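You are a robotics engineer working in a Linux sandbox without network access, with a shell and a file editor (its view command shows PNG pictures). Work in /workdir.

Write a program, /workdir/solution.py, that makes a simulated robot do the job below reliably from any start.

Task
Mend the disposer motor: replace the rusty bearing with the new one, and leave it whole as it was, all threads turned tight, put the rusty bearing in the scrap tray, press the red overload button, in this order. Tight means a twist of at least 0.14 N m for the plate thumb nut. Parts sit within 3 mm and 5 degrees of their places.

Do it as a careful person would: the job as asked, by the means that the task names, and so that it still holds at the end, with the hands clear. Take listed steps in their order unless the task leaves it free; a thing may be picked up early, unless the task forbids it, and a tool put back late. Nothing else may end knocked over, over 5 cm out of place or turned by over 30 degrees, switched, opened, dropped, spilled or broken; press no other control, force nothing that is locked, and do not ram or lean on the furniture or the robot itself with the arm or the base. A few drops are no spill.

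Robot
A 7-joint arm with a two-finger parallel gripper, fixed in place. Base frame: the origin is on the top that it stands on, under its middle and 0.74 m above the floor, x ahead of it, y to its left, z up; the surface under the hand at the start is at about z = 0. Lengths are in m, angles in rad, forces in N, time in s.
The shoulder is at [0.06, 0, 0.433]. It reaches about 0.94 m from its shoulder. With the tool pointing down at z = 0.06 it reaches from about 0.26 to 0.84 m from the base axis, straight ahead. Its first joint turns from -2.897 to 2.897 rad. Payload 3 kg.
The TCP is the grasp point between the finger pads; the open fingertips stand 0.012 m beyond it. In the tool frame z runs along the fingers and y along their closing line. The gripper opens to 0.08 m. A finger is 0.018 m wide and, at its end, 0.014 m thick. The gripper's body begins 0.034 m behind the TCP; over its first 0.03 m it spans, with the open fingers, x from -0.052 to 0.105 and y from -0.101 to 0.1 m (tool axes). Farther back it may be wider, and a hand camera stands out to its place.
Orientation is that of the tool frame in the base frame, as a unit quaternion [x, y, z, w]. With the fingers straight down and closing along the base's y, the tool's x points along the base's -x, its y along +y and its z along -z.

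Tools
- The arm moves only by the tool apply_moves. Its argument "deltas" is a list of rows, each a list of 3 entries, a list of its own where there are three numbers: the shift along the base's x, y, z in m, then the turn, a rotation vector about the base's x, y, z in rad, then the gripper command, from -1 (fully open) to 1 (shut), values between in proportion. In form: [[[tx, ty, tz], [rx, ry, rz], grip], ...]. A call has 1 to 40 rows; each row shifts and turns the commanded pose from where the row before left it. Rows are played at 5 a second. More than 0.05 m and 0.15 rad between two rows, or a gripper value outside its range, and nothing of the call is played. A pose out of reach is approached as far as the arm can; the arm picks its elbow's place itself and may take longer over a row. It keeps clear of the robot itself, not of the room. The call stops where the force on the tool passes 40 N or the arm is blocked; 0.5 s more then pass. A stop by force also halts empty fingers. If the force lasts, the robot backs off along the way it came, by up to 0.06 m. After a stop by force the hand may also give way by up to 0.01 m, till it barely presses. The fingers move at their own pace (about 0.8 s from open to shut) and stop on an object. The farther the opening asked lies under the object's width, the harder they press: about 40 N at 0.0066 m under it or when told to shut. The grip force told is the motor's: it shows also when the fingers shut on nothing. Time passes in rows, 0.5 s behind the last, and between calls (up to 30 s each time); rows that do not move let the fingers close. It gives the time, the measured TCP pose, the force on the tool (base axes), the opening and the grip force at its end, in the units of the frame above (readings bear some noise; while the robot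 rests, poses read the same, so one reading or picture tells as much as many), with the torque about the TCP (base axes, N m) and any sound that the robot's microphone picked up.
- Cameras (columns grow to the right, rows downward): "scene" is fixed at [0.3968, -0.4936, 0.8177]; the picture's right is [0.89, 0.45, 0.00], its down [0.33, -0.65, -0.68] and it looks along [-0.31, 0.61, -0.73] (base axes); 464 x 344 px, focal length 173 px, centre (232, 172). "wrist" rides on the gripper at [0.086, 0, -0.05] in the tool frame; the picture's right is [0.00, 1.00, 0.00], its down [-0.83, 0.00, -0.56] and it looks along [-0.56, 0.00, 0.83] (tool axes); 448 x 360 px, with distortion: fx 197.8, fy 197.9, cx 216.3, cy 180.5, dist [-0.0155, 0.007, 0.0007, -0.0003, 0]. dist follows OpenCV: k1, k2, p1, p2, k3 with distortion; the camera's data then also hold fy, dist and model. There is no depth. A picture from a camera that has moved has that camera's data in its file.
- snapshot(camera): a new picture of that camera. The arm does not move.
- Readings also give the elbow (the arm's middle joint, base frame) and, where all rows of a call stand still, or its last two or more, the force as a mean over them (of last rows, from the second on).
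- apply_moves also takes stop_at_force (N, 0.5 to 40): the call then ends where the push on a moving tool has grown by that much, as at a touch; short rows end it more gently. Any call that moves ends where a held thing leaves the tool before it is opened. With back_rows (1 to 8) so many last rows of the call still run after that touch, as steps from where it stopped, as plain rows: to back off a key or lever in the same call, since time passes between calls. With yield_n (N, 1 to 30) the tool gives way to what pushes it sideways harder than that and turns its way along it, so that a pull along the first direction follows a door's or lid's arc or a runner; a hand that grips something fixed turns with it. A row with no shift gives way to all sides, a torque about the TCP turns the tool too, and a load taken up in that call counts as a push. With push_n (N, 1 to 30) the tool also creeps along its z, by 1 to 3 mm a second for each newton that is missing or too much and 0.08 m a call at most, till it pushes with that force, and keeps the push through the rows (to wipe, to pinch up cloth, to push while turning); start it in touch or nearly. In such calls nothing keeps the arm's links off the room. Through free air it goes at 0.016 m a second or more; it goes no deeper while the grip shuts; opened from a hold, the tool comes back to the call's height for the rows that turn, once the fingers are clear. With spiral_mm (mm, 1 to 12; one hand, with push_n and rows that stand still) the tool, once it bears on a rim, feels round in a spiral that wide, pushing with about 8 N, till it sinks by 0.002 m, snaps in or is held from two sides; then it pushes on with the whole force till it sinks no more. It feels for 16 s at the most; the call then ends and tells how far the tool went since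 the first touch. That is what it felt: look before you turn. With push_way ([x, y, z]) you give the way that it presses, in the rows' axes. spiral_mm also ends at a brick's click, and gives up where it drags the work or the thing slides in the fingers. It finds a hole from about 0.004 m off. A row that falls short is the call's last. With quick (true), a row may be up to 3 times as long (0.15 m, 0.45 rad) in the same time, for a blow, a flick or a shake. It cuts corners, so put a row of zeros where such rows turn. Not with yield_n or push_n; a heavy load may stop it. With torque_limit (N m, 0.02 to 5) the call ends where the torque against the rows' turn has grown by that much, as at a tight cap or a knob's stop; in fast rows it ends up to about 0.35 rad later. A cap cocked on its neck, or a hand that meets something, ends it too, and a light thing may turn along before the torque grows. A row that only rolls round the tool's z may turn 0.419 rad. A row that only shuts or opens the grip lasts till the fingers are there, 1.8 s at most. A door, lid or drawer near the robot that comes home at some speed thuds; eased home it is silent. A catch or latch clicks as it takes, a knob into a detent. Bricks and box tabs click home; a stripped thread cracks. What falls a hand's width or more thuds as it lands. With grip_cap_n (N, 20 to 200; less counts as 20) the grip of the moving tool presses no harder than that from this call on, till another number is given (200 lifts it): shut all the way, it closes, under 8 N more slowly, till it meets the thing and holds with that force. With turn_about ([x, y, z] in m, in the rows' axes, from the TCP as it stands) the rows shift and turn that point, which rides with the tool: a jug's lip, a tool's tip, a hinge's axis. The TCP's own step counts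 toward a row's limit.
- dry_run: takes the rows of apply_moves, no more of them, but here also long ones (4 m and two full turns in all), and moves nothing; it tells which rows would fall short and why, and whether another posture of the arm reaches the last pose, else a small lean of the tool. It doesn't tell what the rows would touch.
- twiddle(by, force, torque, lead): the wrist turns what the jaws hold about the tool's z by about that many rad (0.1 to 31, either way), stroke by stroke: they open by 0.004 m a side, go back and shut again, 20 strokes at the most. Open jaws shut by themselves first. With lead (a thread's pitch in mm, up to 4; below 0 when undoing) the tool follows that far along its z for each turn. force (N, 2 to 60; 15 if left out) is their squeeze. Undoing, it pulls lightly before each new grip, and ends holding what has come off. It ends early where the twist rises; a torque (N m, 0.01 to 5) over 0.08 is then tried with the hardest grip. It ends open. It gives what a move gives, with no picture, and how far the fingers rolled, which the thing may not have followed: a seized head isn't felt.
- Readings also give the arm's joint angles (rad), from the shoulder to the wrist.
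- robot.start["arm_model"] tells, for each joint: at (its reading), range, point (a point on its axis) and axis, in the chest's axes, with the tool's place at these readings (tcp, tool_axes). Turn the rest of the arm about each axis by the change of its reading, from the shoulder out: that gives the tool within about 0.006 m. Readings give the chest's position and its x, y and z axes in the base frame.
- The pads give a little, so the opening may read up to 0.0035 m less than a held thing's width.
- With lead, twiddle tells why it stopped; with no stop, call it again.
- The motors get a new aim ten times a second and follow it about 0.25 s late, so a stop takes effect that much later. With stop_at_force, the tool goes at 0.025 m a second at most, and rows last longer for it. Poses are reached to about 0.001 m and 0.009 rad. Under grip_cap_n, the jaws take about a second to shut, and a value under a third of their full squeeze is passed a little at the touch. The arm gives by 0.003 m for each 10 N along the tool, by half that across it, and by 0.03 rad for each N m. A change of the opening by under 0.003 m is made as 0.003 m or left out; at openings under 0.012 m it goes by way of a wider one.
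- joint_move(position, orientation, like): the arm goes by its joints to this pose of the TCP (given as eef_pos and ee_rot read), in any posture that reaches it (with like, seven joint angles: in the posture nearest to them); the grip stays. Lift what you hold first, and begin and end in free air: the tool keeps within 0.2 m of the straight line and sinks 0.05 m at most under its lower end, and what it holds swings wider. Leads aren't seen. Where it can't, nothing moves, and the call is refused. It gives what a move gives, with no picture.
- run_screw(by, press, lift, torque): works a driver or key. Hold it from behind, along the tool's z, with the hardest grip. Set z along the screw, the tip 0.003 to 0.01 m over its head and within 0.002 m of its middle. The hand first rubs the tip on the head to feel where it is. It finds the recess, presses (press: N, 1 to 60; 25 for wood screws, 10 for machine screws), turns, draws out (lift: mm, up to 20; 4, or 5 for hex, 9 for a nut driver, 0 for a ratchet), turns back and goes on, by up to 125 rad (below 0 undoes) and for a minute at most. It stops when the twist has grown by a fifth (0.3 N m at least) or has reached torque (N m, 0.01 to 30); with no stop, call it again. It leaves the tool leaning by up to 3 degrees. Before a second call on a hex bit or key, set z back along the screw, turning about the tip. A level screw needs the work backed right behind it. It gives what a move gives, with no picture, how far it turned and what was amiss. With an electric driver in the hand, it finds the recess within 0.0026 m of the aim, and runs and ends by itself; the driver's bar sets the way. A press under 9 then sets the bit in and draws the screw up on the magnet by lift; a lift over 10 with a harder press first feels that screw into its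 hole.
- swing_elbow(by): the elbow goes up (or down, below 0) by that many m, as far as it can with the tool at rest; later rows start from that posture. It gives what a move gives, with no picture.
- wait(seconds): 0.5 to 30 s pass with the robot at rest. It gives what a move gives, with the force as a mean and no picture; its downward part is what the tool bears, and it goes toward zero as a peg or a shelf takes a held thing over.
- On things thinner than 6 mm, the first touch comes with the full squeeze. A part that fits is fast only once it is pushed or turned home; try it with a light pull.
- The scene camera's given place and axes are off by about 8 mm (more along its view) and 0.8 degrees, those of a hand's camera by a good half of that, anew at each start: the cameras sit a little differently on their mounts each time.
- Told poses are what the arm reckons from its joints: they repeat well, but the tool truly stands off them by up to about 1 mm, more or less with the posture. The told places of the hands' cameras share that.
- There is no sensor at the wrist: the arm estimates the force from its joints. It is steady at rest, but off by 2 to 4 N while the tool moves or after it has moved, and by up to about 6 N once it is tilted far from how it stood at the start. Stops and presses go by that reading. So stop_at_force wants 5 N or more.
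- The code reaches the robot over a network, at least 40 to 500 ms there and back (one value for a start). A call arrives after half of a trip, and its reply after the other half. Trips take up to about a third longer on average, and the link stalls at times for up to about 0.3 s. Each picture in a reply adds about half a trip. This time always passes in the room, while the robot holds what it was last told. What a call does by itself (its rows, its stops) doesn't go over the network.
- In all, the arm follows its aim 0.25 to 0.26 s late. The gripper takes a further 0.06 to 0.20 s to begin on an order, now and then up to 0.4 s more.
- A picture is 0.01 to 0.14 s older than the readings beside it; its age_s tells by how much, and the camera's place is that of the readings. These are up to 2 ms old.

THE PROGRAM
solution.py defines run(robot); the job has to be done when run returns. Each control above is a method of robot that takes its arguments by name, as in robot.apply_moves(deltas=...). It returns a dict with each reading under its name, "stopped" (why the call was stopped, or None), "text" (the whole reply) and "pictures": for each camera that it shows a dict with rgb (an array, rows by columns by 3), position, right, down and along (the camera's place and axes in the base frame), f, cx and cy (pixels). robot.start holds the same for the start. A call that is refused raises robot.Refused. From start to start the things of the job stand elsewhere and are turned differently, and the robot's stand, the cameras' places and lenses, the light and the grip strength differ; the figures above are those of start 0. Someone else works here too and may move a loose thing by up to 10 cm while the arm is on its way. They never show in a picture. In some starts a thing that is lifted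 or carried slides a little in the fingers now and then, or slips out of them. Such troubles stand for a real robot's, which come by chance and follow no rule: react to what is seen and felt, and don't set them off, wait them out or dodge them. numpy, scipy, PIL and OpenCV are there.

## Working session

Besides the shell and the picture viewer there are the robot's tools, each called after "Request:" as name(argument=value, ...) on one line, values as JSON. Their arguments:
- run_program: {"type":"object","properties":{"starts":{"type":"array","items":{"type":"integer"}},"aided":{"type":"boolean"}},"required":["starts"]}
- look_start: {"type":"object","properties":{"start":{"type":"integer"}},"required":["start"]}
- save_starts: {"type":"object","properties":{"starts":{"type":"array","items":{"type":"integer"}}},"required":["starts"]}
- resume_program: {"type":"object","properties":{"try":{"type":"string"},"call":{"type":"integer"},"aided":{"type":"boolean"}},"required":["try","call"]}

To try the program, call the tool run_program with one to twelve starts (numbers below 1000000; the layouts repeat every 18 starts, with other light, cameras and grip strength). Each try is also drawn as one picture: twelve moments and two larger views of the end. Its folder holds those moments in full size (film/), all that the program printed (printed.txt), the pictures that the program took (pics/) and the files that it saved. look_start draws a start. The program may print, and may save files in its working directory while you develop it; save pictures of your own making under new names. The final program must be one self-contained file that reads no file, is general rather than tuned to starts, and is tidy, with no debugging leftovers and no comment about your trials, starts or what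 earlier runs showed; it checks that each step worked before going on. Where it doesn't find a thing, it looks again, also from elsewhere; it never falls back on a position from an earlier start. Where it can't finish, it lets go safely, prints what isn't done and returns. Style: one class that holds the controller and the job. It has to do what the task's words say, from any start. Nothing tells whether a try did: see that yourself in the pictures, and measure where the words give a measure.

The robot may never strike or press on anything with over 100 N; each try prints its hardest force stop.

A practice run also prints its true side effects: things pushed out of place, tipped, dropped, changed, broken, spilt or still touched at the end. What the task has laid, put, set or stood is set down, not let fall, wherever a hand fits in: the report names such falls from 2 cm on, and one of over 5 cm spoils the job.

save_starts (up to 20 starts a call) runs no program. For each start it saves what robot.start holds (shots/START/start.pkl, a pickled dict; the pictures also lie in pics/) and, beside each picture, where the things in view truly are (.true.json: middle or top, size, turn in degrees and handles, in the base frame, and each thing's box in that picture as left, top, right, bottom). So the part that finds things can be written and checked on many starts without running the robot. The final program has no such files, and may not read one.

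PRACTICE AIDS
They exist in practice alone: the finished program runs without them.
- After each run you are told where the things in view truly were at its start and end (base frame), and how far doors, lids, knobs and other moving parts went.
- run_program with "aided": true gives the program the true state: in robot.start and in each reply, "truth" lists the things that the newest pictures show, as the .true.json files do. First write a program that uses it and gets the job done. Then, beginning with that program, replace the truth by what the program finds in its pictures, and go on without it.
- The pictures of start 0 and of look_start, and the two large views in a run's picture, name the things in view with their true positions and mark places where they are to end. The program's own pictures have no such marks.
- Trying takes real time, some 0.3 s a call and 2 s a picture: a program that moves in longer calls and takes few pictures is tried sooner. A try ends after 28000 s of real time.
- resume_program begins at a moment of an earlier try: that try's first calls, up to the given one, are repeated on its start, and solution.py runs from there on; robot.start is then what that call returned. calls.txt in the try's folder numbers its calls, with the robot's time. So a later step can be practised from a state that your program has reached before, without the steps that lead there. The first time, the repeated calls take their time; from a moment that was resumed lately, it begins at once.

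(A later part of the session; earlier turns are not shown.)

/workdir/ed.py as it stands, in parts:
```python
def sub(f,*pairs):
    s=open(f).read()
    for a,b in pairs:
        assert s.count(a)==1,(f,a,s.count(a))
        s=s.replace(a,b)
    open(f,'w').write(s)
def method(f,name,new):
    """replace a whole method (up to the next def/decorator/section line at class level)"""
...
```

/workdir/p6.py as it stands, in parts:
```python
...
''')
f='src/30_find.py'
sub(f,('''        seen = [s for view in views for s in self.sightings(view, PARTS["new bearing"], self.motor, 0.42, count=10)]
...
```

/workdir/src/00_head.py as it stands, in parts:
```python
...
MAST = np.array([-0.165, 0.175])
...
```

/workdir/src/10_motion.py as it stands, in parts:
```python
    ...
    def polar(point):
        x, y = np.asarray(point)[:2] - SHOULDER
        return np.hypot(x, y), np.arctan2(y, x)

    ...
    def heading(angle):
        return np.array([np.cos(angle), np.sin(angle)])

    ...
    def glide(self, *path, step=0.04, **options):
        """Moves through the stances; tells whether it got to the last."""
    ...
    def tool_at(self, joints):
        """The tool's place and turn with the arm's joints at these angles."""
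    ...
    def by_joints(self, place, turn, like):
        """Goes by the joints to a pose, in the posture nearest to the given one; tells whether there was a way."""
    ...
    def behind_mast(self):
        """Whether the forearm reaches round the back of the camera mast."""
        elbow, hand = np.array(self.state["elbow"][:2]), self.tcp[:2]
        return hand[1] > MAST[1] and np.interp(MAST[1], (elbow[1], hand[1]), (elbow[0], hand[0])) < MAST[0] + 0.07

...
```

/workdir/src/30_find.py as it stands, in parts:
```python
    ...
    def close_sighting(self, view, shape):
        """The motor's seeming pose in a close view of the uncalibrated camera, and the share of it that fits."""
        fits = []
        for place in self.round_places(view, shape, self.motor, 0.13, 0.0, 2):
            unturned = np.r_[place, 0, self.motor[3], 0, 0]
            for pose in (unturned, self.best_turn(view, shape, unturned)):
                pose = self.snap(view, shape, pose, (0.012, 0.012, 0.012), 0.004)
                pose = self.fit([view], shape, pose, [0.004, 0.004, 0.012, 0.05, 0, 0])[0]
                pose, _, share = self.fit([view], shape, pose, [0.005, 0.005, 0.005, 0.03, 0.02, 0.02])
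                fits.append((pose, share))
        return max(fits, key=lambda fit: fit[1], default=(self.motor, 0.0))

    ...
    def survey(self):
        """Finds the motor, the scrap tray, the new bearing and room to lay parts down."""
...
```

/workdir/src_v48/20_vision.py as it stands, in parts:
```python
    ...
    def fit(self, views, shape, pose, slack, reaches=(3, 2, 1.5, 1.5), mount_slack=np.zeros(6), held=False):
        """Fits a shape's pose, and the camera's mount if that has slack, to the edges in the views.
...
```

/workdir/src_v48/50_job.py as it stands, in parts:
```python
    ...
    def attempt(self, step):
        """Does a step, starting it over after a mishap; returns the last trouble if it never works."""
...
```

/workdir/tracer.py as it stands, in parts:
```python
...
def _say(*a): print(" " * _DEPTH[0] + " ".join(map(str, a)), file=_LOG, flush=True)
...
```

```bash
cd /workdir; python3 - <<'E'
from ed import *
sub('src/30_find.py',("""                pose = self.fit([view], shape, pose, [0.004, 0.004, 0.012, 0.05, 0, 0])[0]
                pose, _, share = self.fit([view], shape, pose, [0.005, 0.005, 0.005, 0.03, 0.02, 0.02])
""","""                pose, _, share = self.fit([view], shape, pose, [0.005, 0.005, 0.012, 0.05, 0.02, 0.02],
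                                          (7, 5, 4, 3, 2, 1.5, 1.5))
"""))
E
timeout 500 python3 t71.py
```

```text
031_start14 [0.79, 0.73, 0.72, 0.76, 0.82] True [ 0.  -0.   0.  -0.4 -0.   0.2] 1.2
031_start9 [0.85, 0.74, 0.73, 0.83, 0.77] True [-0.3  0.1  0.1  0.1  1.5 -1.8] 1.2
032_start5 [0.81, 0.72, 0.68, 0.77, 0.81] True [-0.1  0.2  0.   0.8  0.6 -0.1] 1.1
033_start64 [0.78, 0.63, 0.7, 0.65, 0.75] True [-0.   0.1 -0.   0.4 -0.1  0.8] 1.1
035_start68 [0.75, 0.64, 0.62, 0.71, 0.69] True [-0.  -0.1  0.1 -0.6  0.  -0.1] 1.1
035_start70 [0.8, 0.69, 0.7, 0.83, 0.81] True [ 0.1 -0.   0.1 -0.4 -0.9  0.9] 1.1
038_start88 [0.78, 0.72, 0.7, 0.81, 0.82] True [ 0.   0.1  0.   0.2 -0.4  0.9] 1.1
039_start81 [0.83, 0.71, 0.72, 0.78, 0.81] True [-0.2  0.1  0.1  0.   0.6  0.8] 1.2
042_start103 [0.78, 0.77, 0.74, 0.79, 0.84] True [-0.1 -0.1  0.  -0.3  0.5  0.9] 1.1
046_start101 [0.69, 0.69, 0.65, 0.71, 0.78] True [-0.  -0.1  0.1 -0.3  0.2  0.2] 1.2
046_start92 [0.72, 0.65, 0.6, 0.74, 0.76] True [-0.2 -0.1  0.1 -1.   0.9 -1.2] 1.1
053_start2009 [0.7, 0.7, 0.63, 0.75, 0.75] True [ 0.2  0.  -0.  -0.4 -1.1  1.6] 1.2
033_start54 [0.76, 0.7, 0.71, 0.75, 0.81] True [ 0.   0.   0.   0.1 -0.  -0.1] 1.1
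033_start57 [0.8, 0.69, 0.72, 0.75, 0.8] True [ 0.  -0.   0.   0.  -0.1 -0. ] 1.1
033_start60 [0.8, 0.74, 0.7, 0.8, 0.8] True [-0.   0.  -0.   0.1  0.  -0.1] 1.1
033_start63 [0.82, 0.75, 0.74, 0.79, 0.8] True [-0.  -0.   0.  -0.   0.1  0.1] 1.1
035_start58 [0.78, 0.73, 0.71, 0.82, 0.83] True [ 0.   0.  -0.  -0.1  0.   0. ] 1.1
035_start68 [0.75, 0.64, 0.62, 0.71, 0.69] True [-0.  -0.1  0.1 -0.6  0.  -0.1] 1.1
035_start71 [0.79, 0.71, 0.7, 0.8, 0.76] True [ 0.  0. -0. -0. -0.  0.] 1.2
035_start77 [0.81, 0.76, 0.7, 0.8, 0.85] True [ 0.  -0.  -0.   0.1  0.  -0. ] 1.2
038_start72 [0.78, 0.74, 0.72, 0.78, 0.83] True [-0.  -0.   0.  -0.1 -0.   0. ] 1.1
038_start76 [0.79, 0.71, 0.69, 0.8, 0.81] True [ 0.  0. -0.  0. -0. -0.] 1.1
038_start81 [0.82, 0.72, 0.71, 0.78, 0.83] True [ 0.  -0.  -0.  -0.   0.   0.1] 1.1
038_start85 [0.77, 0.66, 0.64, 0.78, 0.76] True [-0. -0.  0.  0. -0. -0.] 1.1
039_start74 [0.78, 0.74, 0.67, 0.79, 0.83] True [-0.   0.  -0.1 -0.   0.1  0. ] 1.1
039_start83 [0.78, 0.75, 0.66, 0.74, 0.83] True [-0.  0.  0.  0.  0. -0.] 1.1
```

```bash
cd /workdir; cat src/50_job.py
```

```text
    # ------------------------------------------------------------------ the job

    def seat_yaw(self, seat):
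        """The hand's yaw at a seat: square to the plate's boss, or with the fingers clear of the posts."""
        if seat == "plate":
            turns = np.array([self.aim[3] - self.held_pose()[3]] if self.held else [0, np.pi])
        elif "stud" in seat:
            turns = np.array([np.pi * (seat == "near stud"), np.pi / 2, -np.pi / 2])
        else:
            turns = np.arctan2(BUTTON[1], BUTTON[0]) + np.array([0, np.pi])
        return self.easy_yaw(self.seat(seat), self.motor[3] + turns)

    def go_over(self, seat):
        """Goes over a seat and measures the motor's place from there; returns the view."""
        for _ in range(3):
            self.travel([*self.seat(seat)[:2], TRANSIT, self.seat_yaw(seat), 0])
            view = self.look()
            if self.held == "plate" or self.check_motor(view):
                return view
        raise RuntimeError("the motor's place could not be measured")

    def seated(self, seat, name):
        """Whether the part is seen on its seat, level and at the right height."""
        view = self.go_over(seat)
        pose = np.r_[self.seat(seat), self.motor[3], 0, 0]
        fitted, _, share = self.fit([view], PARTS[name], pose, [0.0005, 0.0005, 0.002, 0.03 * (seat == "plate"), 0, 0])
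        return share > (0.25 if name == "collar" else 0.42) and np.linalg.norm(fitted[:3] - pose[:3]) < 0.002

    def doubt(self, seat):
        """After a failed grip at a seat: takes the part for lost unless it is seen there."""
        name = self.fitted[seat]
        self.jaws(PARTS[name]["width"] + SPARE_GAP)
        self.rise()
        if not self.seated(seat, name):
            del self.fitted[seat]
            self.note_lying(name, np.r_[self.seat(seat), 0, 0, 0], lost=True)
        raise RuntimeError(f"the {name} was not gripped on its seat")

    def stroke(self, seat, direction, height):
        """Winds the open hand back, grips the nut at this height and turns it; returns the turn."""
        start, end = STROKE[::direction]
        self.jaws(NUT["width"] + 0.008)
        self.roll(start)
        self.go(self.at_height(height))
        self.jaws(0)
        if not self.gripping(self.fitted[seat]):
            self.doubt(seat)
        if direction > 0:
            self.go(self.at_height(height - THREAD_PITCH))
        return self.roll(end)

    def unscrew(self, seat):
        """Turns the nut between the fingers until a light pull lifts it; ends holding it."""
        bottom, risen = self.aim[2], 0.0
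        while risen < 2 * THREAD_RUN:
            risen += self.stroke(seat, -1, bottom + min(risen, THREAD_RUN)) / (2 * np.pi) * THREAD_PITCH
            if risen > THREAD_RUN + THREAD_PITCH and not self.touch(self.aim[2] + 0.008, 8, 0.001):
                return
        raise RuntimeError("a thumb nut did not come off")

    def tighten(self, seat):
        """Runs the nut between the fingers down, until it is twice found to bear the tightening twist."""
        bottom = self.seat(seat)[2] + NUT["grasp"]
        left, proofs = THREAD_RUN, 0
        while left > -THREAD_RUN:
            left -= self.stroke(seat, 1, bottom + max(left, THREAD_PITCH)) / (2 * np.pi) * THREAD_PITCH
            if left < 0:
                self.jaws(NUT["width"] + 0.008)
                self.roll(np.mean(STROKE) - 0.7)
                self.state = self.robot.twiddle(by=1.4, force=25, torque=TIGHT_TORQUE)
                proofs += "torque asked" in (self.state["stopped"] or "")
                place, self.gap = self.aim[:3], self.state["finger_gap"]
                self.follow_arm()
                self.go(np.r_[place, self.aim[3], 0])
                if proofs == 2:
                    return
        raise RuntimeError("a thumb nut did not get tight")

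    def take_off(self, seat):
        """Takes the part off a seat and lays it aside."""
        if seat in self.fitted:
            name = self.fitted[seat]
            self.jaws(PARTS[name]["width"] + SPARE_GAP)
            self.go_over(seat)
            pose = np.r_[self.seat(seat), self.motor[3], 0, 0]
            stance = self.grasping(name, pose, self.seat_yaw(seat))
            self.go(np.r_[stance[:2], POST_TOP + FINGERTIP + 0.01, stance[3:]])
            self.settle()
            if self.touch(stance[2], 8) and self.tcp[2] > stance[2] + 0.003:
                self.doubt(seat)
            self.settle()
            if "stud" in seat:
                self.unscrew(seat)
                pose[:3] = self.tcp - (0, 0, PARTS[name]["grasp"])
            self.jaws(0)
            if not self.gripping(name):
                self.doubt(seat)
            self.note_hold(name, pose)
            del self.fitted[seat]
            if not self.glide(self.at_height(POST_TOP + FINGERTIP + 0.012), step=0.005, stop_at_force=20):
                self.fitted[seat] = name
                self.jaws(PARTS[name]["width"] + SPARE_GAP)
                raise RuntimeError(f"the {name} sticks")
            self.go(self.at_height(TRANSIT))
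        if self.held:
            self.lay_aside()

    def thread_on(self, seat):
        """Lowers the held part over its post; where it catches, tries a little aside and then feels round."""
        run, force = (THREAD_RUN, 6) if "stud" in seat else (0.0, 10)
        bottom, over = self.seat(seat)[2], self.aim
        for k, spiral in enumerate((0, 0, 0, 0, 0, 2, 4, 4), 1):
            self.touch(self.aim[2] - self.held_pose()[2] + bottom - 0.005, force)
            if self.held_pose()[2] > POST_TOP - 0.003 and not spiral:
                aside = 0.0005 * np.sqrt(k) * self.heading(2.4 * k)
                self.go(self.at_height(over[2]), over + np.r_[aside, 0, 0, 0])
            elif self.held_pose()[2] > bottom + run + 0.003:
                self.play(self.still(3), push_n=force, spiral_mm=max(spiral, 2))
                self.follow_arm()
            if self.held_pose()[2] < bottom + run + 0.003:
                return
        raise RuntimeError(f"the {self.held} did not go down onto its seat")

    def put_on(self, seat, name):
        """Fetches a part and seats it; a nut is also turned tight."""
        if seat in self.fitted:
            self.take_off(seat)
        if self.held:
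            self.lay_aside()
        if seat == "collar" and "bearing" not in self.fitted:
            self.put_on("bearing", "new bearing")
        if name == "plate":
            self.go_over(seat)
        self.pick(name)
        if abs(self.carrying(self.tcp, 0)[4]) > 0.1:
            self.lay_aside()
            self.pick(name)
        self.check_hold(self.go_over(seat))
        self.go(self.carrying(np.r_[self.seat(seat)[:2], POST_TOP + 0.008], self.seat_yaw(seat)))
        view = self.look()
        if name != "plate" and not self.check_motor(view):
            raise RuntimeError("the motor has moved")
        self.check_hold(view)
        self.go(self.carrying(np.r_[self.seat(seat)[:2], POST_TOP + 0.005], self.seat_yaw(seat)))
        self.settle(0.0002)
        self.thread_on(seat)
        self.fitted[seat] = name
        if "stud" in seat:
            self.tighten(seat)
        self.jaws(PARTS[name]["width"] + SPARE_GAP)
        self.go(self.at_height(TRANSIT))
        if not self.seated(seat, name):
            raise RuntimeError(f"the {name} is not seen on its seat")

    def go_over_tray(self):
        """Goes over the scrap tray, looking round for it if it is gone; returns its middle."""
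        outward = self.heading(self.polar(self.motor)[1])
        last = self.trays["red"]["middle"] if "red" in self.trays else self.motor[:2] + 0.24 * outward
        sideways = 0.12 * outward[::-1] * (1, -1)
        for place, height in ((last, TRANSIT), (last, 0.33), (last + sideways, 0.33), (last - sideways, 0.33)):
            radius, angle = self.polar(place)
            self.travel([*SHOULDER + min(radius, 0.7) * self.heading(angle), height, angle, 0])
            if self.find_tray([self.look()], "red", place, 0.3):
                return self.trays["red"]["middle"]
        raise RuntimeError("the scrap tray was not found")

    def scrap(self):
        """Sets the rusty bearing down in the scrap tray."""
        if not self.held:
            self.pick("rusty bearing")
        middle = self.go_over_tray()
        outward = self.heading(self.polar(middle)[1])
        self.set_down([np.r_[middle + shift * outward, TRAY_FLOOR] for shift in (0, -0.02, 0.02)])
        if np.linalg.norm(self.lying[-1]["pose"][:2] - self.go_over_tray()) > 0.04:
            raise RuntimeError("the rusty bearing is not in the scrap tray")

    def press_button(self):
        """Presses the overload button home with the end of one finger, until it clicks."""
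        self.go_over("plate")
        self.jaws(0)
        button = self.placed(self.motor, BUTTON)
        place = button[:2] + FINGER_THICKNESS / 2 * self.heading(self.aim[3] + np.pi / 2)
        self.go(np.r_[place, button[2] + FINGERTIP + 0.004, self.aim[3:]])
        self.settle()
        self.touch(button[2] + FINGERTIP - BUTTON_TRAVEL - 0.002, 15, 0.001)
        clicked = "click" in self.state["text"]
        self.go(self.at_height(button[2] + FINGERTIP + 0.006), step=0.003)
        self.go(self.at_height(TRANSIT))
        if not clicked:
            raise RuntimeError("the button did not click")

    def steps(self):
        yield "find the motor and the trays", self.survey
        for seat in ("near stud", "far stud", "plate", "collar", "bearing"):
            yield f"take off the {self.fitted[seat]}", lambda seat=seat: self.take_off(seat)
        for seat, name in (("bearing", "new bearing"), ("collar", "collar"), ("plate", "plate"),
                           ("near stud", "near nut"), ("far stud", "far nut")):
            yield f"fit the {name}", lambda seat=seat, name=name: self.put_on(seat, name)
        yield "put the rusty bearing in the scrap tray", self.scrap
        yield "press the overload button", self.press_button

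    def attempt(self, step):
        """Does a step, starting it over after a mishap; returns the last trouble if it never works."""
        trouble = None
        for _ in range(8):
            try:
                self.recover()
                step()
                return None
            except (RuntimeError, self.robot.Refused) as error:
                trouble = error
        return trouble

    def withdraw(self):
        """Lays down whatever is still held and takes the hand away."""
        if self.held:
            self.lay_aside()
        self.jaws(0.08)
        self.go(self.at_height(0.33))

    def mend(self):
        steps = list(self.steps())
        for done, (_, step) in enumerate(steps):
            trouble = self.attempt(step)
            if trouble:
                print(f"Stopped because {trouble}. Not done:", "; ".join(label for label, _ in steps[done:]))
                break
        else:
            print("The motor is mended, the rusty bearing is scrapped and the button is pressed.")
        self.lying = [item for item in self.lying if not item["lost"]]
        self.attempt(self.withdraw)


def run(robot):
    MotorMender(robot).mend()
```

```bash
cd /workdir; python3 - <<'E'
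from ed import *
method('src/10_motion.py','leave_mast','''
    def leave_mast(self):
        """Backs the hand out from behind the mast, low down, stands the arm up, and brings it down at the front."""
        angles = np.linspace(np.arctan2(*(self.aim[:2] - MAST)[::-1]), np.pi + 0.7, 5)
        places = MAST + 0.2 * self.heading(angles).T
        if not self.glide(*[[*place, 0.28, self.polar(place)[1] % (2 * np.pi), 0] for place in places],
                          stop_at_force=15):
            raise RuntimeError("the arm is caught behind its camera mast")
        turn, _, twist = self.state["joint angles"][:3]
        for goal in ([turn, -0.35, twist, 0.7, 0, 1.6, 0], [0.8, -0.35, 0, 0.7, 0, 1.6, 0],
                     [0.8, -0.35, 0, 2.45, 0, 1.05, 0]):
            for posture in np.linspace(self.state["joint angles"], goal, 5)[1:]:
                if self.by_joints(*self.tool_at(posture), posture) and self.state["stopped"]:
                    raise RuntimeError("the arm was stopped on its way round its camera mast")
''')
E
cat > e15.py <<'E'


def experiment(M):
    _say("start", M.tcp, M.state["joint angles"], M.aim, M.behind_mast())
    n = [0]
    def step():
        n[0] += 1
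        if n[0] > 1: raise KeyError("gave up")
        M.survey()
    print(M.attempt(step), n[0], M.state["clock"], np.round(M.state["joint angles"], 1), np.round(M.lying[0]["pose"][:2], 3), list(M.trays))
E
./build.sh dev e15.py
```

```text
1908 solution.py
```

Request:
run_program(starts=[114,1158], aided=true)

```text
start 114: the program ran to its end; ended at 191 s after 88 calls; force stops 0; side effects: none; picture: runs/054_start114/film.png
truly, at the start (base frame, m): jammed disposer motor middle [0.174, 0.466, 0.083], turned -14.0 degrees; new bearing middle [0.044, 0.246, 0.01], turned 24.0 degrees; motor end plate middle [0.174, 0.466, 0.16], turned -14.0 degrees; plate thumb nut middle [0.107, 0.482, 0.16], turned -14.0 degrees; plate thumb nut middle [0.242, 0.45, 0.16], turned -14.0 degrees; jam scrap top [0.364, 0.692, 0.004], turned 55.0 degrees
truly, at the end (base frame, m): jammed disposer motor middle [0.174, 0.466, 0.083], turned -14.0 degrees; new bearing middle [0.044, 0.246, 0.01], turned 24.0 degrees; motor end plate middle [0.174, 0.466, 0.16], turned -14.0 degrees; plate thumb nut middle [0.242, 0.45, 0.16], turned -14.0 degrees; jam scrap top [0.364, 0.692, 0.004], turned 55.0 degrees; red overload button middle [0.191, 0.408, 0.153], slid to -0.0 (shut 0.0, open 0.004); spare bearing tray middle [0.044, 0.246, 0.006], turned 24.0 degrees; blue work t-shirt middle [-0.089, 0.586, 0.04], its own corners (two of the hem, then the upper outer ends) [[-0.013, 0.496, 0.002], [-0.11, 0.58, 0.002], [0.056, 0.588, 0.002], [-0.087, 0.484, 0.001]], the middle of its top edge [-0.166, 0.697, 0.005], 13% lying open
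truly, parts that move: red overload button slides from 0 (shut) to 4 (open) mm: -0 at the start, -0 to -0 on the way, -0 at the end
None 1 190.5 [ 0.9 -0.2  0.6  2.6  0.1  1.3 -0.1] [0.045 0.246] ['red', 'blue']

start 1158: the program ran to its end; ended at 86 s after 33 calls; force stops 0; side effects: none; picture: runs/054_start1158/film.png
truly, at the start (base frame, m): jammed disposer motor middle [0.174, 0.466, 0.083], turned -14.0 degrees; new bearing middle [0.044, 0.246, 0.01], turned 24.0 degrees; motor end plate middle [0.174, 0.466, 0.16], turned -14.0 degrees; plate thumb nut middle [0.107, 0.482, 0.16], turned -14.0 degrees; plate thumb nut middle [0.242, 0.45, 0.16], turned -14.0 degrees; jam scrap top [0.364, 0.692, 0.004], turned 55.0 degrees
truly, at the end (base frame, m): jammed disposer motor middle [0.174, 0.466, 0.083], turned -14.0 degrees; new bearing middle [0.044, 0.246, 0.01], turned 24.0 degrees; motor end plate middle [0.174, 0.466, 0.16], turned -14.0 degrees; plate thumb nut middle [0.107, 0.482, 0.16], turned -14.0 degrees; plate thumb nut middle [0.242, 0.45, 0.16], turned -14.0 degrees; jam scrap top [0.364, 0.692, 0.004], turned 55.0 degrees; red overload button middle [0.191, 0.408, 0.153], slid to -0.0 (shut 0.0, open 0.004); scrap tray middle [0.364, 0.692, 0.011], turned 55.0 degrees; spare bearing tray middle [0.044, 0.246, 0.006], turned 24.0 degrees; blue work t-shirt middle [-0.089, 0.586, 0.04], its own corners (two of the hem, then the upper outer ends) [[-0.013, 0.496, 0.002], [-0.11, 0.58, 0.002], [0.056, 0.588, 0.002], [-0.087, 0.484, 0.001]], the middle of its top edge [-0.166, 0.697, 0.005], 13% lying open; disposer motor leaflet middle [0.166, 0.85, 0.133], turned 53.0 degrees
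truly, parts that move: red overload button slides from 0 (shut) to 4 (open) mm: -0 at the start, -0 to -0 on the way, -0 at the end
None 1 85.8 [ 0.2  0.2  1.   2.4 -0.4  0.6 -2.8] [0.04  0.242] ['red']
```

```bash
cd /workdir; grep -v " snap " runs/054_start1158/log.txt | sed -E "s/\{'position'[^}]*\}//" | cut -c1-220 | head -40; echo; grep -v " snap " runs/054_start114/log.txt | sed -E "s/\{'position'[^}]*\}//" | cut -c1-220 | sed -n '1,200p'
```

```text
start [-0.1404  0.3857  0.5199] [0.791, -0.81, 0.942, 2.206, 0.628, 1.504, 1.501] [-1.40400000e-01  3.85700000e-01  5.19900000e-01  2.00000133e-03
  2.00000000e-06] True
> survey
 sightings view-1 ()
 sightings view-1 ()
 #1 apply t=30 n=28 {'stop_at_force': 15} p=[-0.3177 0.0464 0.2792] f=[-0.6,-1.2,0.4] tz=-0.15 gap=0.0801 j=[1.7,-0.9,1.4,2.7,1.1,1.0,-0.8]
 #2 joint t=32 n=0  p=[-0.4563 -0.0850 0.4084] f=[0.8,-0.7,-1.9] tz=-0.04 gap=0.0801 j=[1.8,-0.7,1.4,2.2,0.8,1.2,-0.5]
 #3 joint t=34 n=0  p=[-0.5142 -0.1865 0.5954] f=[0.3,-0.3,-1.2] tz=0.14 gap=0.0801 j=[1.7,-0.6,1.4,1.7,0.5,1.3,-0.4]
 #4 joint t=36 n=0  p=[-0.4898 -0.2286 0.8130] f=[0.6,-0.2,-0.7] tz=0.01 gap=0.0801 j=[1.7,-0.5,1.4,1.2,0.3,1.5,-0.2]
 #5 joint t=38 n=0  p=[-0.3843 -0.1944 1.0195] f=[-1.0,-2.1,-0.7] tz=-0.07 gap=0.0801 j=[1.7,-0.4,1.3,0.7,0.1,1.6,-0.0]
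 #6 joint t=40 n=0  p=[-0.3468 0.0511 1.0741] f=[-1.8,-2.2,-0.4] tz=-0.28 gap=0.0801 j=[1.5,-0.4,1.0,0.7,0.1,1.6,-0.0]
 #7 joint t=42 n=0  p=[-0.1867 0.2227 1.1173] f=[0.1,-2.6,0.5] tz=0.04 gap=0.0801 j=[1.3,-0.3,0.7,0.7,-0.0,1.6,0.0]
 #8 joint t=44 n=0  p=[0.0339 0.2688 1.1445] f=[0.3,-2.4,0.7] tz=-0.01 gap=0.0801 j=[1.1,-0.4,0.3,0.7,-0.0,1.6,0.0]
 #9 joint t=46 n=0  p=[0.2327 0.1784 1.1521] f=[0.5,-3.1,0.9] tz=0.14 gap=0.0801 j=[0.9,-0.3,-0.0,0.7,-0.1,1.6,0.0]
 #10 joint t=48 n=0  p=[0.3304 0.2937 1.0260] f=[0.3,-3.5,0.7] tz=0.18 gap=0.0801 j=[0.8,-0.3,0.0,1.1,-0.0,1.5,0.0]
 #11 joint t=50 n=0  p=[0.3934 0.3599 0.8434] f=[-0.4,-2.5,0.8] tz=0.17 gap=0.0801 j=[0.8,-0.3,0.0,1.6,-0.0,1.3,0.0]
 #12 joint t=52 n=0  p=[0.4059 0.3651 0.6325] f=[0.2,-0.5,-0.1] tz=0.11 gap=0.0801 j=[0.8,-0.4,0.0,2.0,-0.0,1.2,-0.0]
 #13 joint t=54 n=0  p=[0.3586 0.3074 0.4276] f=[1.7,0.3,0.1] tz=0.05 gap=0.0801 j=[0.8,-0.3,0.0,2.4,0.0,1.1,-0.0]
 #14 apply t=55 n=2  p=[0.3586 0.3075 0.4001] f=[2.2,-0.8,0.9] tz=0.19 gap=0.0801 j=[0.8,-0.3,0.0,2.5,0.0,1.0,-0.0]
 #15 apply t=57 n=6  p=[0.3356 0.3741 0.3704] f=[1.6,-2.0,-0.5] tz=-0.13 gap=0.0801 j=[0.8,0.2,0.1,2.0,-0.0,1.6,0.0]
 sightings view16 ((0.7833,[0.1779 0.4645 -0.0091 -0.2377 0.0000 0.0000]))
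 #17 apply t=60 n=6  p=[0.3360 0.3739 0.4006] f=[0.8,-0.9,-1.7] tz=0.01 gap=0.0801 j=[0.8,-0.2,0.1,2.4,0.0,1.0,-0.0]
 #18 apply t=62 n=6  p=[0.1785 0.4693 0.3702] f=[1.2,-0.7,-0.2] tz=0.02 gap=0.0801 j=[1.0,0.2,0.3,1.9,-0.1,1.6,0.1]
 sightings view19 ((0.7656,[0.1781 0.4659 -0.0093 -0.2373 0.0000 0.0000]))
 #20 apply t=65 n=5  p=[0.2114 0.6014 0.3704] f=[1.5,-1.1,-2.2] tz=-0.06 gap=0.0801 j=[1.1,0.7,0.3,1.2,-0.1,1.8,0.1]
 #22 apply t=68 n=10  p=[0.1337 0.2901 0.3700] f=[0.7,0.7,-2.3] tz=0.10 gap=0.0801 j=[1.0,-0.3,0.3,2.5,0.1,1.5,-0.1]
 > calibrate
  #24 apply t=72 n=12  p=[0.1345 0.4766 0.2501] f=[1.0,-2.5,-0.9] tz=-0.04 gap=0.0801 j=[1.0,0.1,0.4,2.5,-0.1,0.6,1.6]
  fit (view25) d= [1.0, 0.3, -0.4, 0.2, -3.3, -2.5] 0.76
  fit (view25) d= [1.0, 0.3, -0.4, -0.9, -3.4, -2.5] 0.76
  fit (view25) d= [6.2, -8.0, -2.9, -20.5, -41.9, -11.5] 0.17
  fit (view25) d= [1.0, 1.5, 0.2, -31.4, 13.5, -4.7] 0.13
  #26 apply t=76 n=9  p=[0.2186 0.4512 0.2303] f=[-0.4,-0.5,-0.4] tz=-0.06 gap=0.0801 j=[0.8,0.2,0.4,2.5,-0.1,0.5,0.3]
  fit (view27) d= [0.4, 0.6, -0.0, -0.9, -0.9, -1.9] 0.66
  fit (view27) d= [0.4, 0.6, -0.1, -1.5, -0.9, -1.9] 0.66
  fit (view27) d= [-0.4, -3.0, 1.7, 26.2, -11.0, -9.8] 0.14
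  fit (view27) d= [1.8, 1.1, -1.5, -5.7, -8.4, 0.4] 0.16
  #28 apply t=79 n=9  p=[0.1776 0.4647 0.2148] f=[0.6,-1.3,0.6] tz=0.04 gap=0.0801 j=[0.7,0.2,0.6,2.5,-0.3,0.5,-0.6]
  fit (view29) d= [-1.0, 1.7, -0.2, 2.2, 1.1, 2.2] 0.71
  fit (view29) d= [-1.0, 1.7, -0.1, 0.9, 1.1, 2.1] 0.70

start [-0.1495  0.3823  0.52  ] [0.794, -0.822, 0.951, 2.201, 0.641, 1.513, 1.513] [-0.1495  0.3823  0.52    0.      0.    ] True
> survey
 sightings view-1 ()
 sightings view-1 ()
 #1 apply t=30 n=28 {'stop_at_force': 15} p=[-0.3176 0.0465 0.2799] f=[0.1,1.1,0.4] tz=0.10 gap=0.08 j=[1.7,-0.9,1.4,2.7,1.1,1.0,-0.8]
 #2 joint t=32 n=0  p=[-0.4557 -0.0853 0.4085] f=[-0.5,0.7,1.2] tz=0.03 gap=0.08 j=[1.8,-0.7,1.4,2.2,0.8,1.2,-0.5]
 #3 joint t=33 n=0  p=[-0.5131 -0.1874 0.5959] f=[-1.0,0.8,1.0] tz=0.02 gap=0.08 j=[1.7,-0.6,1.4,1.7,0.5,1.3,-0.4]
 #4 joint t=35 n=0  p=[-0.4884 -0.2292 0.8143] f=[0.4,-0.5,0.6] tz=0.17 gap=0.08 j=[1.7,-0.5,1.4,1.2,0.3,1.5,-0.2]
 #5 joint t=37 n=0  p=[-0.3830 -0.1954 1.0205] f=[-0.8,-0.9,2.5] tz=0.02 gap=0.08 j=[1.7,-0.4,1.3,0.7,0.0,1.6,-0.0]
 #6 joint t=39 n=0  p=[-0.3470 0.0508 1.0745] f=[-0.3,-0.2,1.6] tz=0.08 gap=0.08 j=[1.5,-0.4,1.0,0.7,0.1,1.6,-0.0]
 #7 joint t=40 n=0  p=[-0.1866 0.2230 1.1171] f=[-2.3,0.2,0.7] tz=-0.06 gap=0.08 j=[1.3,-0.3,0.7,0.7,-0.0,1.6,0.0]
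 #8 joint t=42 n=0  p=[0.0331 0.2700 1.1442] f=[-1.5,0.6,-0.5] tz=-0.15 gap=0.08 j=[1.0,-0.3,0.3,0.7,0.0,1.6,-0.0]
 #9 joint t=44 n=0  p=[0.2329 0.1774 1.1521] f=[-1.6,2.1,1.5] tz=-0.33 gap=0.08 j=[0.9,-0.4,-0.0,0.7,-0.0,1.6,0.0]
 #10 joint t=46 n=0  p=[0.3343 0.2894 1.0259] f=[-0.1,1.9,0.6] tz=0.03 gap=0.08 j=[0.8,-0.3,-0.0,1.1,-0.0,1.5,0.0]
 #11 joint t=47 n=0  p=[0.3968 0.3564 0.8422] f=[-1.0,1.5,1.3] tz=0.05 gap=0.08 j=[0.8,-0.4,0.0,1.6,-0.0,1.3,0.0]
 #12 joint t=48 n=0  p=[0.4070 0.3630 0.6325] f=[0.0,1.4,0.9] tz=0.04 gap=0.08 j=[0.8,-0.4,0.0,2.0,0.0,1.2,-0.0]
 #13 joint t=50 n=0  p=[0.3579 0.3071 0.4276] f=[-0.9,-0.1,0.6] tz=0.14 gap=0.08 j=[0.8,-0.4,0.0,2.5,0.0,1.0,-0.0]
 #14 apply t=51 n=2  p=[0.3581 0.3073 0.4000] f=[-0.7,0.7,0.7] tz=0.15 gap=0.08 j=[0.8,-0.3,0.0,2.5,0.0,1.0,-0.0]
 #15 apply t=53 n=6  p=[0.3370 0.3736 0.3700] f=[0.3,0.0,2.7] tz=0.08 gap=0.08 j=[0.8,0.2,0.1,2.0,-0.0,1.6,0.0]
 sightings view16 ((0.7076,[0.1754 0.4643 0.0059 -0.2413 0.0000 0.0000]))
 #17 apply t=56 n=6  p=[0.3368 0.3741 0.4006] f=[-0.6,0.5,0.2] tz=0.07 gap=0.08 j=[0.8,-0.2,0.1,2.4,0.0,1.0,-0.0]
 #18 apply t=58 n=6  p=[0.1781 0.4693 0.3704] f=[0.8,0.8,2.2] tz=-0.01 gap=0.08 j=[1.0,0.2,0.3,1.9,-0.1,1.6,0.1]
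 sightings view19 ((0.721,[0.1754 0.4641 0.0052 -0.2379 0.0000 0.0000]))
 #20 apply t=60 n=5  p=[0.2104 0.6018 0.3701] f=[0.6,-1.1,2.5] tz=-0.08 gap=0.08 j=[1.1,0.7,0.3,1.2,-0.1,1.9,0.1]
 #22 apply t=63 n=9  p=[0.1335 0.2908 0.3700] f=[0.4,1.9,1.8] tz=0.12 gap=0.08 j=[1.0,-0.3,0.3,2.5,0.1,1.5,-0.1]
 > calibrate
  #24 apply t=66 n=12  p=[0.1325 0.4752 0.2509] f=[-0.2,0.7,0.6] tz=0.15 gap=0.08 j=[1.0,0.1,0.4,2.5,-0.1,0.6,1.6]
  fit (view25) d= [0.4, -0.2, -1.0, -2.8, -0.4, 4.6] 0.74
  fit (view25) d= [0.4, -0.2, -1.0, -3.9, -0.4, 4.5] 0.73
  fit (view25) d= [3.3, -2.4, 1.6, -9.6, -11.2, -13.2] 0.16
  fit (view25) d= [4.5, 1.4, 1.7, 13.2, 7.1, -41.2] 0.16
  #26 apply t=69 n=9  p=[0.2185 0.4550 0.2301] f=[-0.7,0.6,0.2] tz=0.15 gap=0.08 j=[0.8,0.2,0.4,2.5,-0.2,0.5,0.3]
  fit (view27) d= [-1.3, -2.5, 3.7, 0.4, -5.1, 0.9] 0.62
  fit (view27) d= [-1.3, -2.5, 3.7, -3.7, -5.0, 0.9] 0.62
  fit (view27) d= [0.9, -0.1, -2.4, 3.0, -3.6, 12.0] 0.10
  fit (view27) d= [2.4, 4.2, -0.5, 13.8, 23.5, -9.9] 0.15
  #28 apply t=72 n=9  p=[0.1750 0.4650 0.2150] f=[0.1,-0.2,0.1] tz=0.13 gap=0.08 j=[0.7,0.2,0.6,2.5,-0.3,0.5,-0.6]
  fit (view29) d= [2.8, -2.6, 3.5, 0.4, -5.9, -2.7] 0.68
  fit (view29) d= [-1.2, 1.3, -0.5, 31.9, -5.9, -2.7] 0.67
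  fit (view29) d= [3.6, -1.8, 0.6, -3.0, -6.7, -19.7] 0.15
  fit (view29) d= [3.2, -1.4, 1.1, -2.7, -0.3, -19.1] 0.14
  #30 apply t=75 n=9  p=[0.1323 0.4752 0.2303] f=[-0.6,0.0,-0.3] tz=0.10 gap=0.08 j=[0.6,0.2,0.8,2.5,-0.4,0.5,-1.6]
  fit (view31) d= [0.5, 2.1, 2.3, -6.4, 21.0, 6.8] 0.56
  fit (view31) d= [0.6, 2.2, 2.3, -10.5, 22.1, 6.1] 0.56
  fit (view31) d= [-2.2, -0.6, -0.1, 1.3, -3.0, 11.1] 0.16
  fit (view31) d= [0.4, 4.8, 0.1, 14.3, 24.3, -4.0] 0.22
  #32 apply t=78 n=9  p=[0.2182 0.4583 0.2506] f=[-0.9,1.0,0.1] tz=0.14 gap=0.08 j=[0.2,0.2,1.0,2.4,-0.4,0.6,-2.8]
  fit (view33) d= [-0.6, 0.8, -0.8, 4.3, 4.0, -0.0] 0.74
  fit (view33) d= [-0.6, 0.7, -0.8, -5.6, 3.7, 0.1] 0.75
  fit (view33) d= [-1.9, -0.9, 0.2, 1.0, -5.5, 22.7] 0.15
  fit (view33) d= [0.1, -1.0, 0.3, -2.7, -3.4, -1.6] 0.11
  fit (view25,view27,view29,view31,view33) d= [0.1, -0.2, 0.0, 1.6, -0.8, -0.1] 0.70
 sightings view19 ((0.3792,[0.0443 0.2407 0.0009 0.0000 0.0000 0.0000]))
 sightings view21 ()
 sightings view23 ()
 < agreed_sighting (0.3792,[0.0443 0.2407 0.0009 0.0000 0.0000 0.0000])
 > search {name:new bearing,pose:[0.1170 0.2331 0.0000 0.0000 0.0000 0.0000],lost:True,misses:()}
  #34 apply t=80 n=3  p=[0.2181 0.4583 0.2507] f=[-0.9,1.1,0.1] tz=0.14 gap=0.08 j=[0.2,0.2,1.0,2.4,-0.4,0.6,-2.8]
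  #35 apply t=86 n=22  p=[0.0852 0.3134 0.2902] f=[0.8,0.7,1.7] tz=-0.04 gap=0.08 j=[0.2,-0.4,1.3,2.6,0.3,1.3,-0.3]
  #37 apply t=87 n=4  p=[0.1525 0.3738 0.2904] f=[0.2,0.5,1.7] tz=0.08 gap=0.08 j=[-0.5,-0.4,1.8,2.3,0.3,1.4,-0.3]
  #39 apply t=89 n=4  p=[0.1833 0.2886 0.2905] f=[0.5,0.1,2.2] tz=-0.09 gap=0.08 j=[-0.1,-0.4,1.3,2.6,0.3,1.3,-0.3]
  sightings view36 ((0.5583,[0.0452 0.2459 0.0009 0.0000 0.0000 0.0000]))
  sightings view38 ((0.5134,[0.0435 0.2435 0.0006 0.0000 0.0000 0.0000]))
  sightings view40 ((0.5325,[0.0421 0.2460 0.0003 0.0000 0.0000 0.0000]))
  < agreed_sighting (1.604,[0.0452 0.2459 0.0009 0.0000 0.0000 0.0000])
  < locate (0.4217,[0.0438 0.2451 0.0084],[0.1561 -0.0189 0.9876])
  #41 apply t=99 n=9  p=[-0.0681 0.4431 0.2895] f=[1.4,1.6,1.4] tz=-0.10 gap=0.08 j=[0.8,0.6,1.1,2.0,-0.4,1.5,0.3]
  #43 apply t=102 n=4  p=[-0.0012 0.5074 0.2903] f=[0.8,1.0,2.0] tz=0.02 gap=0.08 j=[0.9,0.6,1.0,1.8,-0.4,1.5,0.3]
  #45 apply t=103 n=4  p=[0.0238 0.4239 0.2895] f=[0.2,1.2,2.6] tz=0.02 gap=0.08 j=[0.6,0.4,1.1,2.2,-0.3,1.4,0.3]
  sightings view42 ((0.4809,[0.0469 0.2446 0.0002 0.0000 0.0000 0.0000]))
  sightings view44 ((0.507,[0.0469 0.2449 -0.0005 0.0000 0.0000 0.0000]))
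  sightings view46 ((0.5536,[0.0468 0.2427 -0.0000 0.0000 0.0000 0.0000]))
  < agreed_sighting (1.541,[0.0468 0.2427 -0.0000 0.0000 0.0000 0.0000])
  < locate (0.3139,[0.0741 0.3022 0.0106],[-0.3514 0.1933 0.9160])
  #47 apply t=112 n=8  p=[0.2878 0.3580 0.2904] f=[0.4,0.2,2.0] tz=0.06 gap=0.08 j=[0.1,0.3,0.9,2.2,-0.2,1.4,0.2]
  #49 apply t=114 n=4  p=[0.3489 0.4199 0.2895] f=[1.1,-0.7,2.5] tz=-0.12 gap=0.08 j=[0.3,0.6,0.8,1.8,-0.3,1.5,0.2]
  #51 apply t=115 n=4  p=[0.3789 0.3318 0.2904] f=[1.2,-0.8,1.8] tz=0.02 gap=0.08 j=[0.0,0.4,0.8,2.1,-0.2,1.4,0.2]
  sightings view48 ()
  sightings view50 ()
  sightings view52 ()
  < agreed_sighting (0,[0.0000 0.0000 0.0000 0.0000 0.0000 0.0000])
  < locate (0.3266,[0.1638 0.4036 0.1702],[0.2361 0.9435 0.2324])
  #53 apply t=126 n=9  p=[0.1343 0.4968 0.2148] f=[1.3,0.6,1.7] tz=0.02 gap=0.08 j=[0.6,0.7,0.9,1.9,-0.5,1.4,0.3]
  #55 apply t=128 n=4  p=[0.1982 0.5581 0.2148] f=[0.6,0.3,1.0] tz=0.13 gap=0.08 j=[0.7,0.9,0.8,1.5,-0.5,1.6,0.3]
  #57 apply t=130 n=4  p=[0.2258 0.4745 0.2152] f=[1.0,0.0,1.6] tz=0.03 gap=0.08 j=[0.5,0.7,0.8,1.9,-0.4,1.4,0.3]
  sightings view54 ((0.1832,[0.0492 0.2498 -0.0003 0.0000 0.0000 0.0000]))
  sightings view56 ()
  sightings view58 ((0.1904,[0.0496 0.2493 0.0001 0.0000 0.0000 0.0000]))
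  < agreed_sighting (0.3736,[0.0496 0.2493 0.0001 0.0000 0.0000 0.0000])
  < locate (0.1733,[0.1045 0.5088 0.1714],[-0.8302 -0.2816 0.4811])
  #59 apply t=138 n=5  p=[0.3304 0.5448 0.2896] f=[0.3,0.6,1.1] tz=0.07 gap=0.08 j=[0.6,0.8,0.7,1.3,-0.4,1.7,0.3]
  #61 apply t=140 n=2  p=[0.3569 0.5451 0.2896] f=[1.2,-0.4,2.5] tz=-0.03 gap=0.08 j=[0.6,0.9,0.7,1.2,-0.4,1.8,0.3]
  #63 apply t=142 n=3  p=[0.4118 0.5111 0.2902] f=[0.8,0.6,1.7] tz=0.09 gap=0.08 j=[0.5,0.9,0.7,1.2,-0.4,1.8,0.2]
  sightings view60 ()
  sightings view62 ()
  sightings view64 ()
  < agreed_sighting (0,[0.0000 0.0000 0.0000 0.0000 0.0000 0.0000])
  < locate (0.2127,[0.2500 0.3855 0.0389],[-0.9831 0.1275 0.1311])
  #65 apply t=155 n=12  p=[-0.0132 0.6164 0.2897] f=[0.4,0.7,2.3] tz=0.00 gap=0.08 j=[1.2,1.0,0.8,1.2,-0.5,1.8,0.3]
  #67 apply t=157 n=3  p=[0.0512 0.6208 0.2895] f=[0.6,-0.2,1.5] tz=-0.03 gap=0.08 j=[1.1,1.0,0.8,1.2,-0.5,1.8,0.3]
  #69 apply t=158 n=2  p=[0.0756 0.6091 0.2896] f=[1.3,0.8,1.5] tz=-0.02 gap=0.08 j=[1.0,0.9,0.8,1.3,-0.5,1.8,0.3]
  sightings view66 ()
  sightings view68 ()
  sightings view70 ()
  < agreed_sighting (0,[0.0000 0.0000 0.0000 0.0000 0.0000 0.0000])
  < locate (0.1311,[-0.0690 0.5091 0.0162],[0.6541 0.7407 0.1531])
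  #71 apply t=167 n=4  p=[0.1690 0.6110 0.2900] f=[-0.8,0.3,1.5] tz=0.13 gap=0.08 j=[0.9,0.9,0.8,1.2,-0.5,1.8,0.3]
  #73 apply t=168 n=3  p=[0.2094 0.6030 0.2899] f=[1.2,-0.6,2.3] tz=-0.07 gap=0.08 j=[0.8,0.9,0.8,1.2,-0.5,1.8,0.3]
  #75 apply t=170 n=3  p=[0.2494 0.5913 0.2898] f=[0.5,-0.3,1.9] tz=0.00 gap=0.08 j=[0.8,0.9,0.8,1.2,-0.5,1.8,0.3]
  sightings view72 ()
  sightings view74 ()
  sightings view76 ()
  < agreed_sighting (0,[0.0000 0.0000 0.0000 0.0000 0.0000 0.0000])
  < locate (0.266,[0.1229 0.5643 0.0333],[-0.3298 -0.9431 0.0430])
  #77 apply t=181 n=12  p=[-0.0181 0.2895 0.2896] f=[1.1,1.2,2.0] tz=0.01 gap=0.08 j=[1.1,-0.2,0.8,2.6,0.1,1.3,-0.1]
  #79 apply t=182 n=4  p=[0.0574 0.3397 0.2897] f=[1.2,0.4,1.9] tz=-0.03 gap=0.08 j=[0.9,-0.1,0.6,2.5,0.0,1.3,-0.0]
  #81 apply t=184 n=3  p=[0.0901 0.2984 0.2897] f=[-0.2,0.7,1.0] tz=-0.01 gap=0.08 j=[0.9,-0.2,0.6,2.6,0.1,1.3,-0.1]
  sightings view78 ((0.5854,[0.0447 0.2464 0.0010 0.0000 0.0000 0.0000]))
  sightings view80 ((0.6253,[0.0454 0.2460 0.0014 0.0000 0.0000 0.0000]))
  sightings view82 ((0.5772,[0.0455 0.2460 0.0013 0.0000 0.0000 0.0000]))
  < agreed_sighting (1.788,[0.0454 0.2460 0.0014 0.0000 0.0000 0.0000])
  #83 apply t=187 n=7  p=[-0.0169 0.2896 0.2895] f=[1.8,1.9,2.7] tz=0.00 gap=0.08 j=[1.1,-0.2,0.8,2.6,0.1,1.3,-0.1]
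  #85 apply t=189 n=4  p=[0.0584 0.3366 0.2898] f=[1.0,-0.1,2.1] tz=-0.01 gap=0.08 j=[0.9,-0.1,0.7,2.5,0.0,1.3,-0.0]
  #87 apply t=190 n=3  p=[0.0928 0.2987 0.2904] f=[0.2,0.5,2.1] tz=-0.06 gap=0.08 j=[0.9,-0.2,0.6,2.6,0.1,1.3,-0.1]
  sightings view84 ((0.599,[0.0444 0.2460 0.0011 0.0000 0.0000 0.0000]))
  sightings view86 ((0.6088,[0.0454 0.2461 0.0012 0.0000 0.0000 0.0000]))
  sightings view88 ((0.5642,[0.0453 0.2461 0.0014 0.0000 0.0000 0.0000]))
  < agreed_sighting (1.772,[0.0454 0.2461 0.0012 0.0000 0.0000 0.0000])
 < search ([0.0454 0.2460 0.0055],[0.0000 0.0000 1.0000])
mount [-0.0011 -0.0001 0.0051 -0.0057 0.0057 -0.0079]
```

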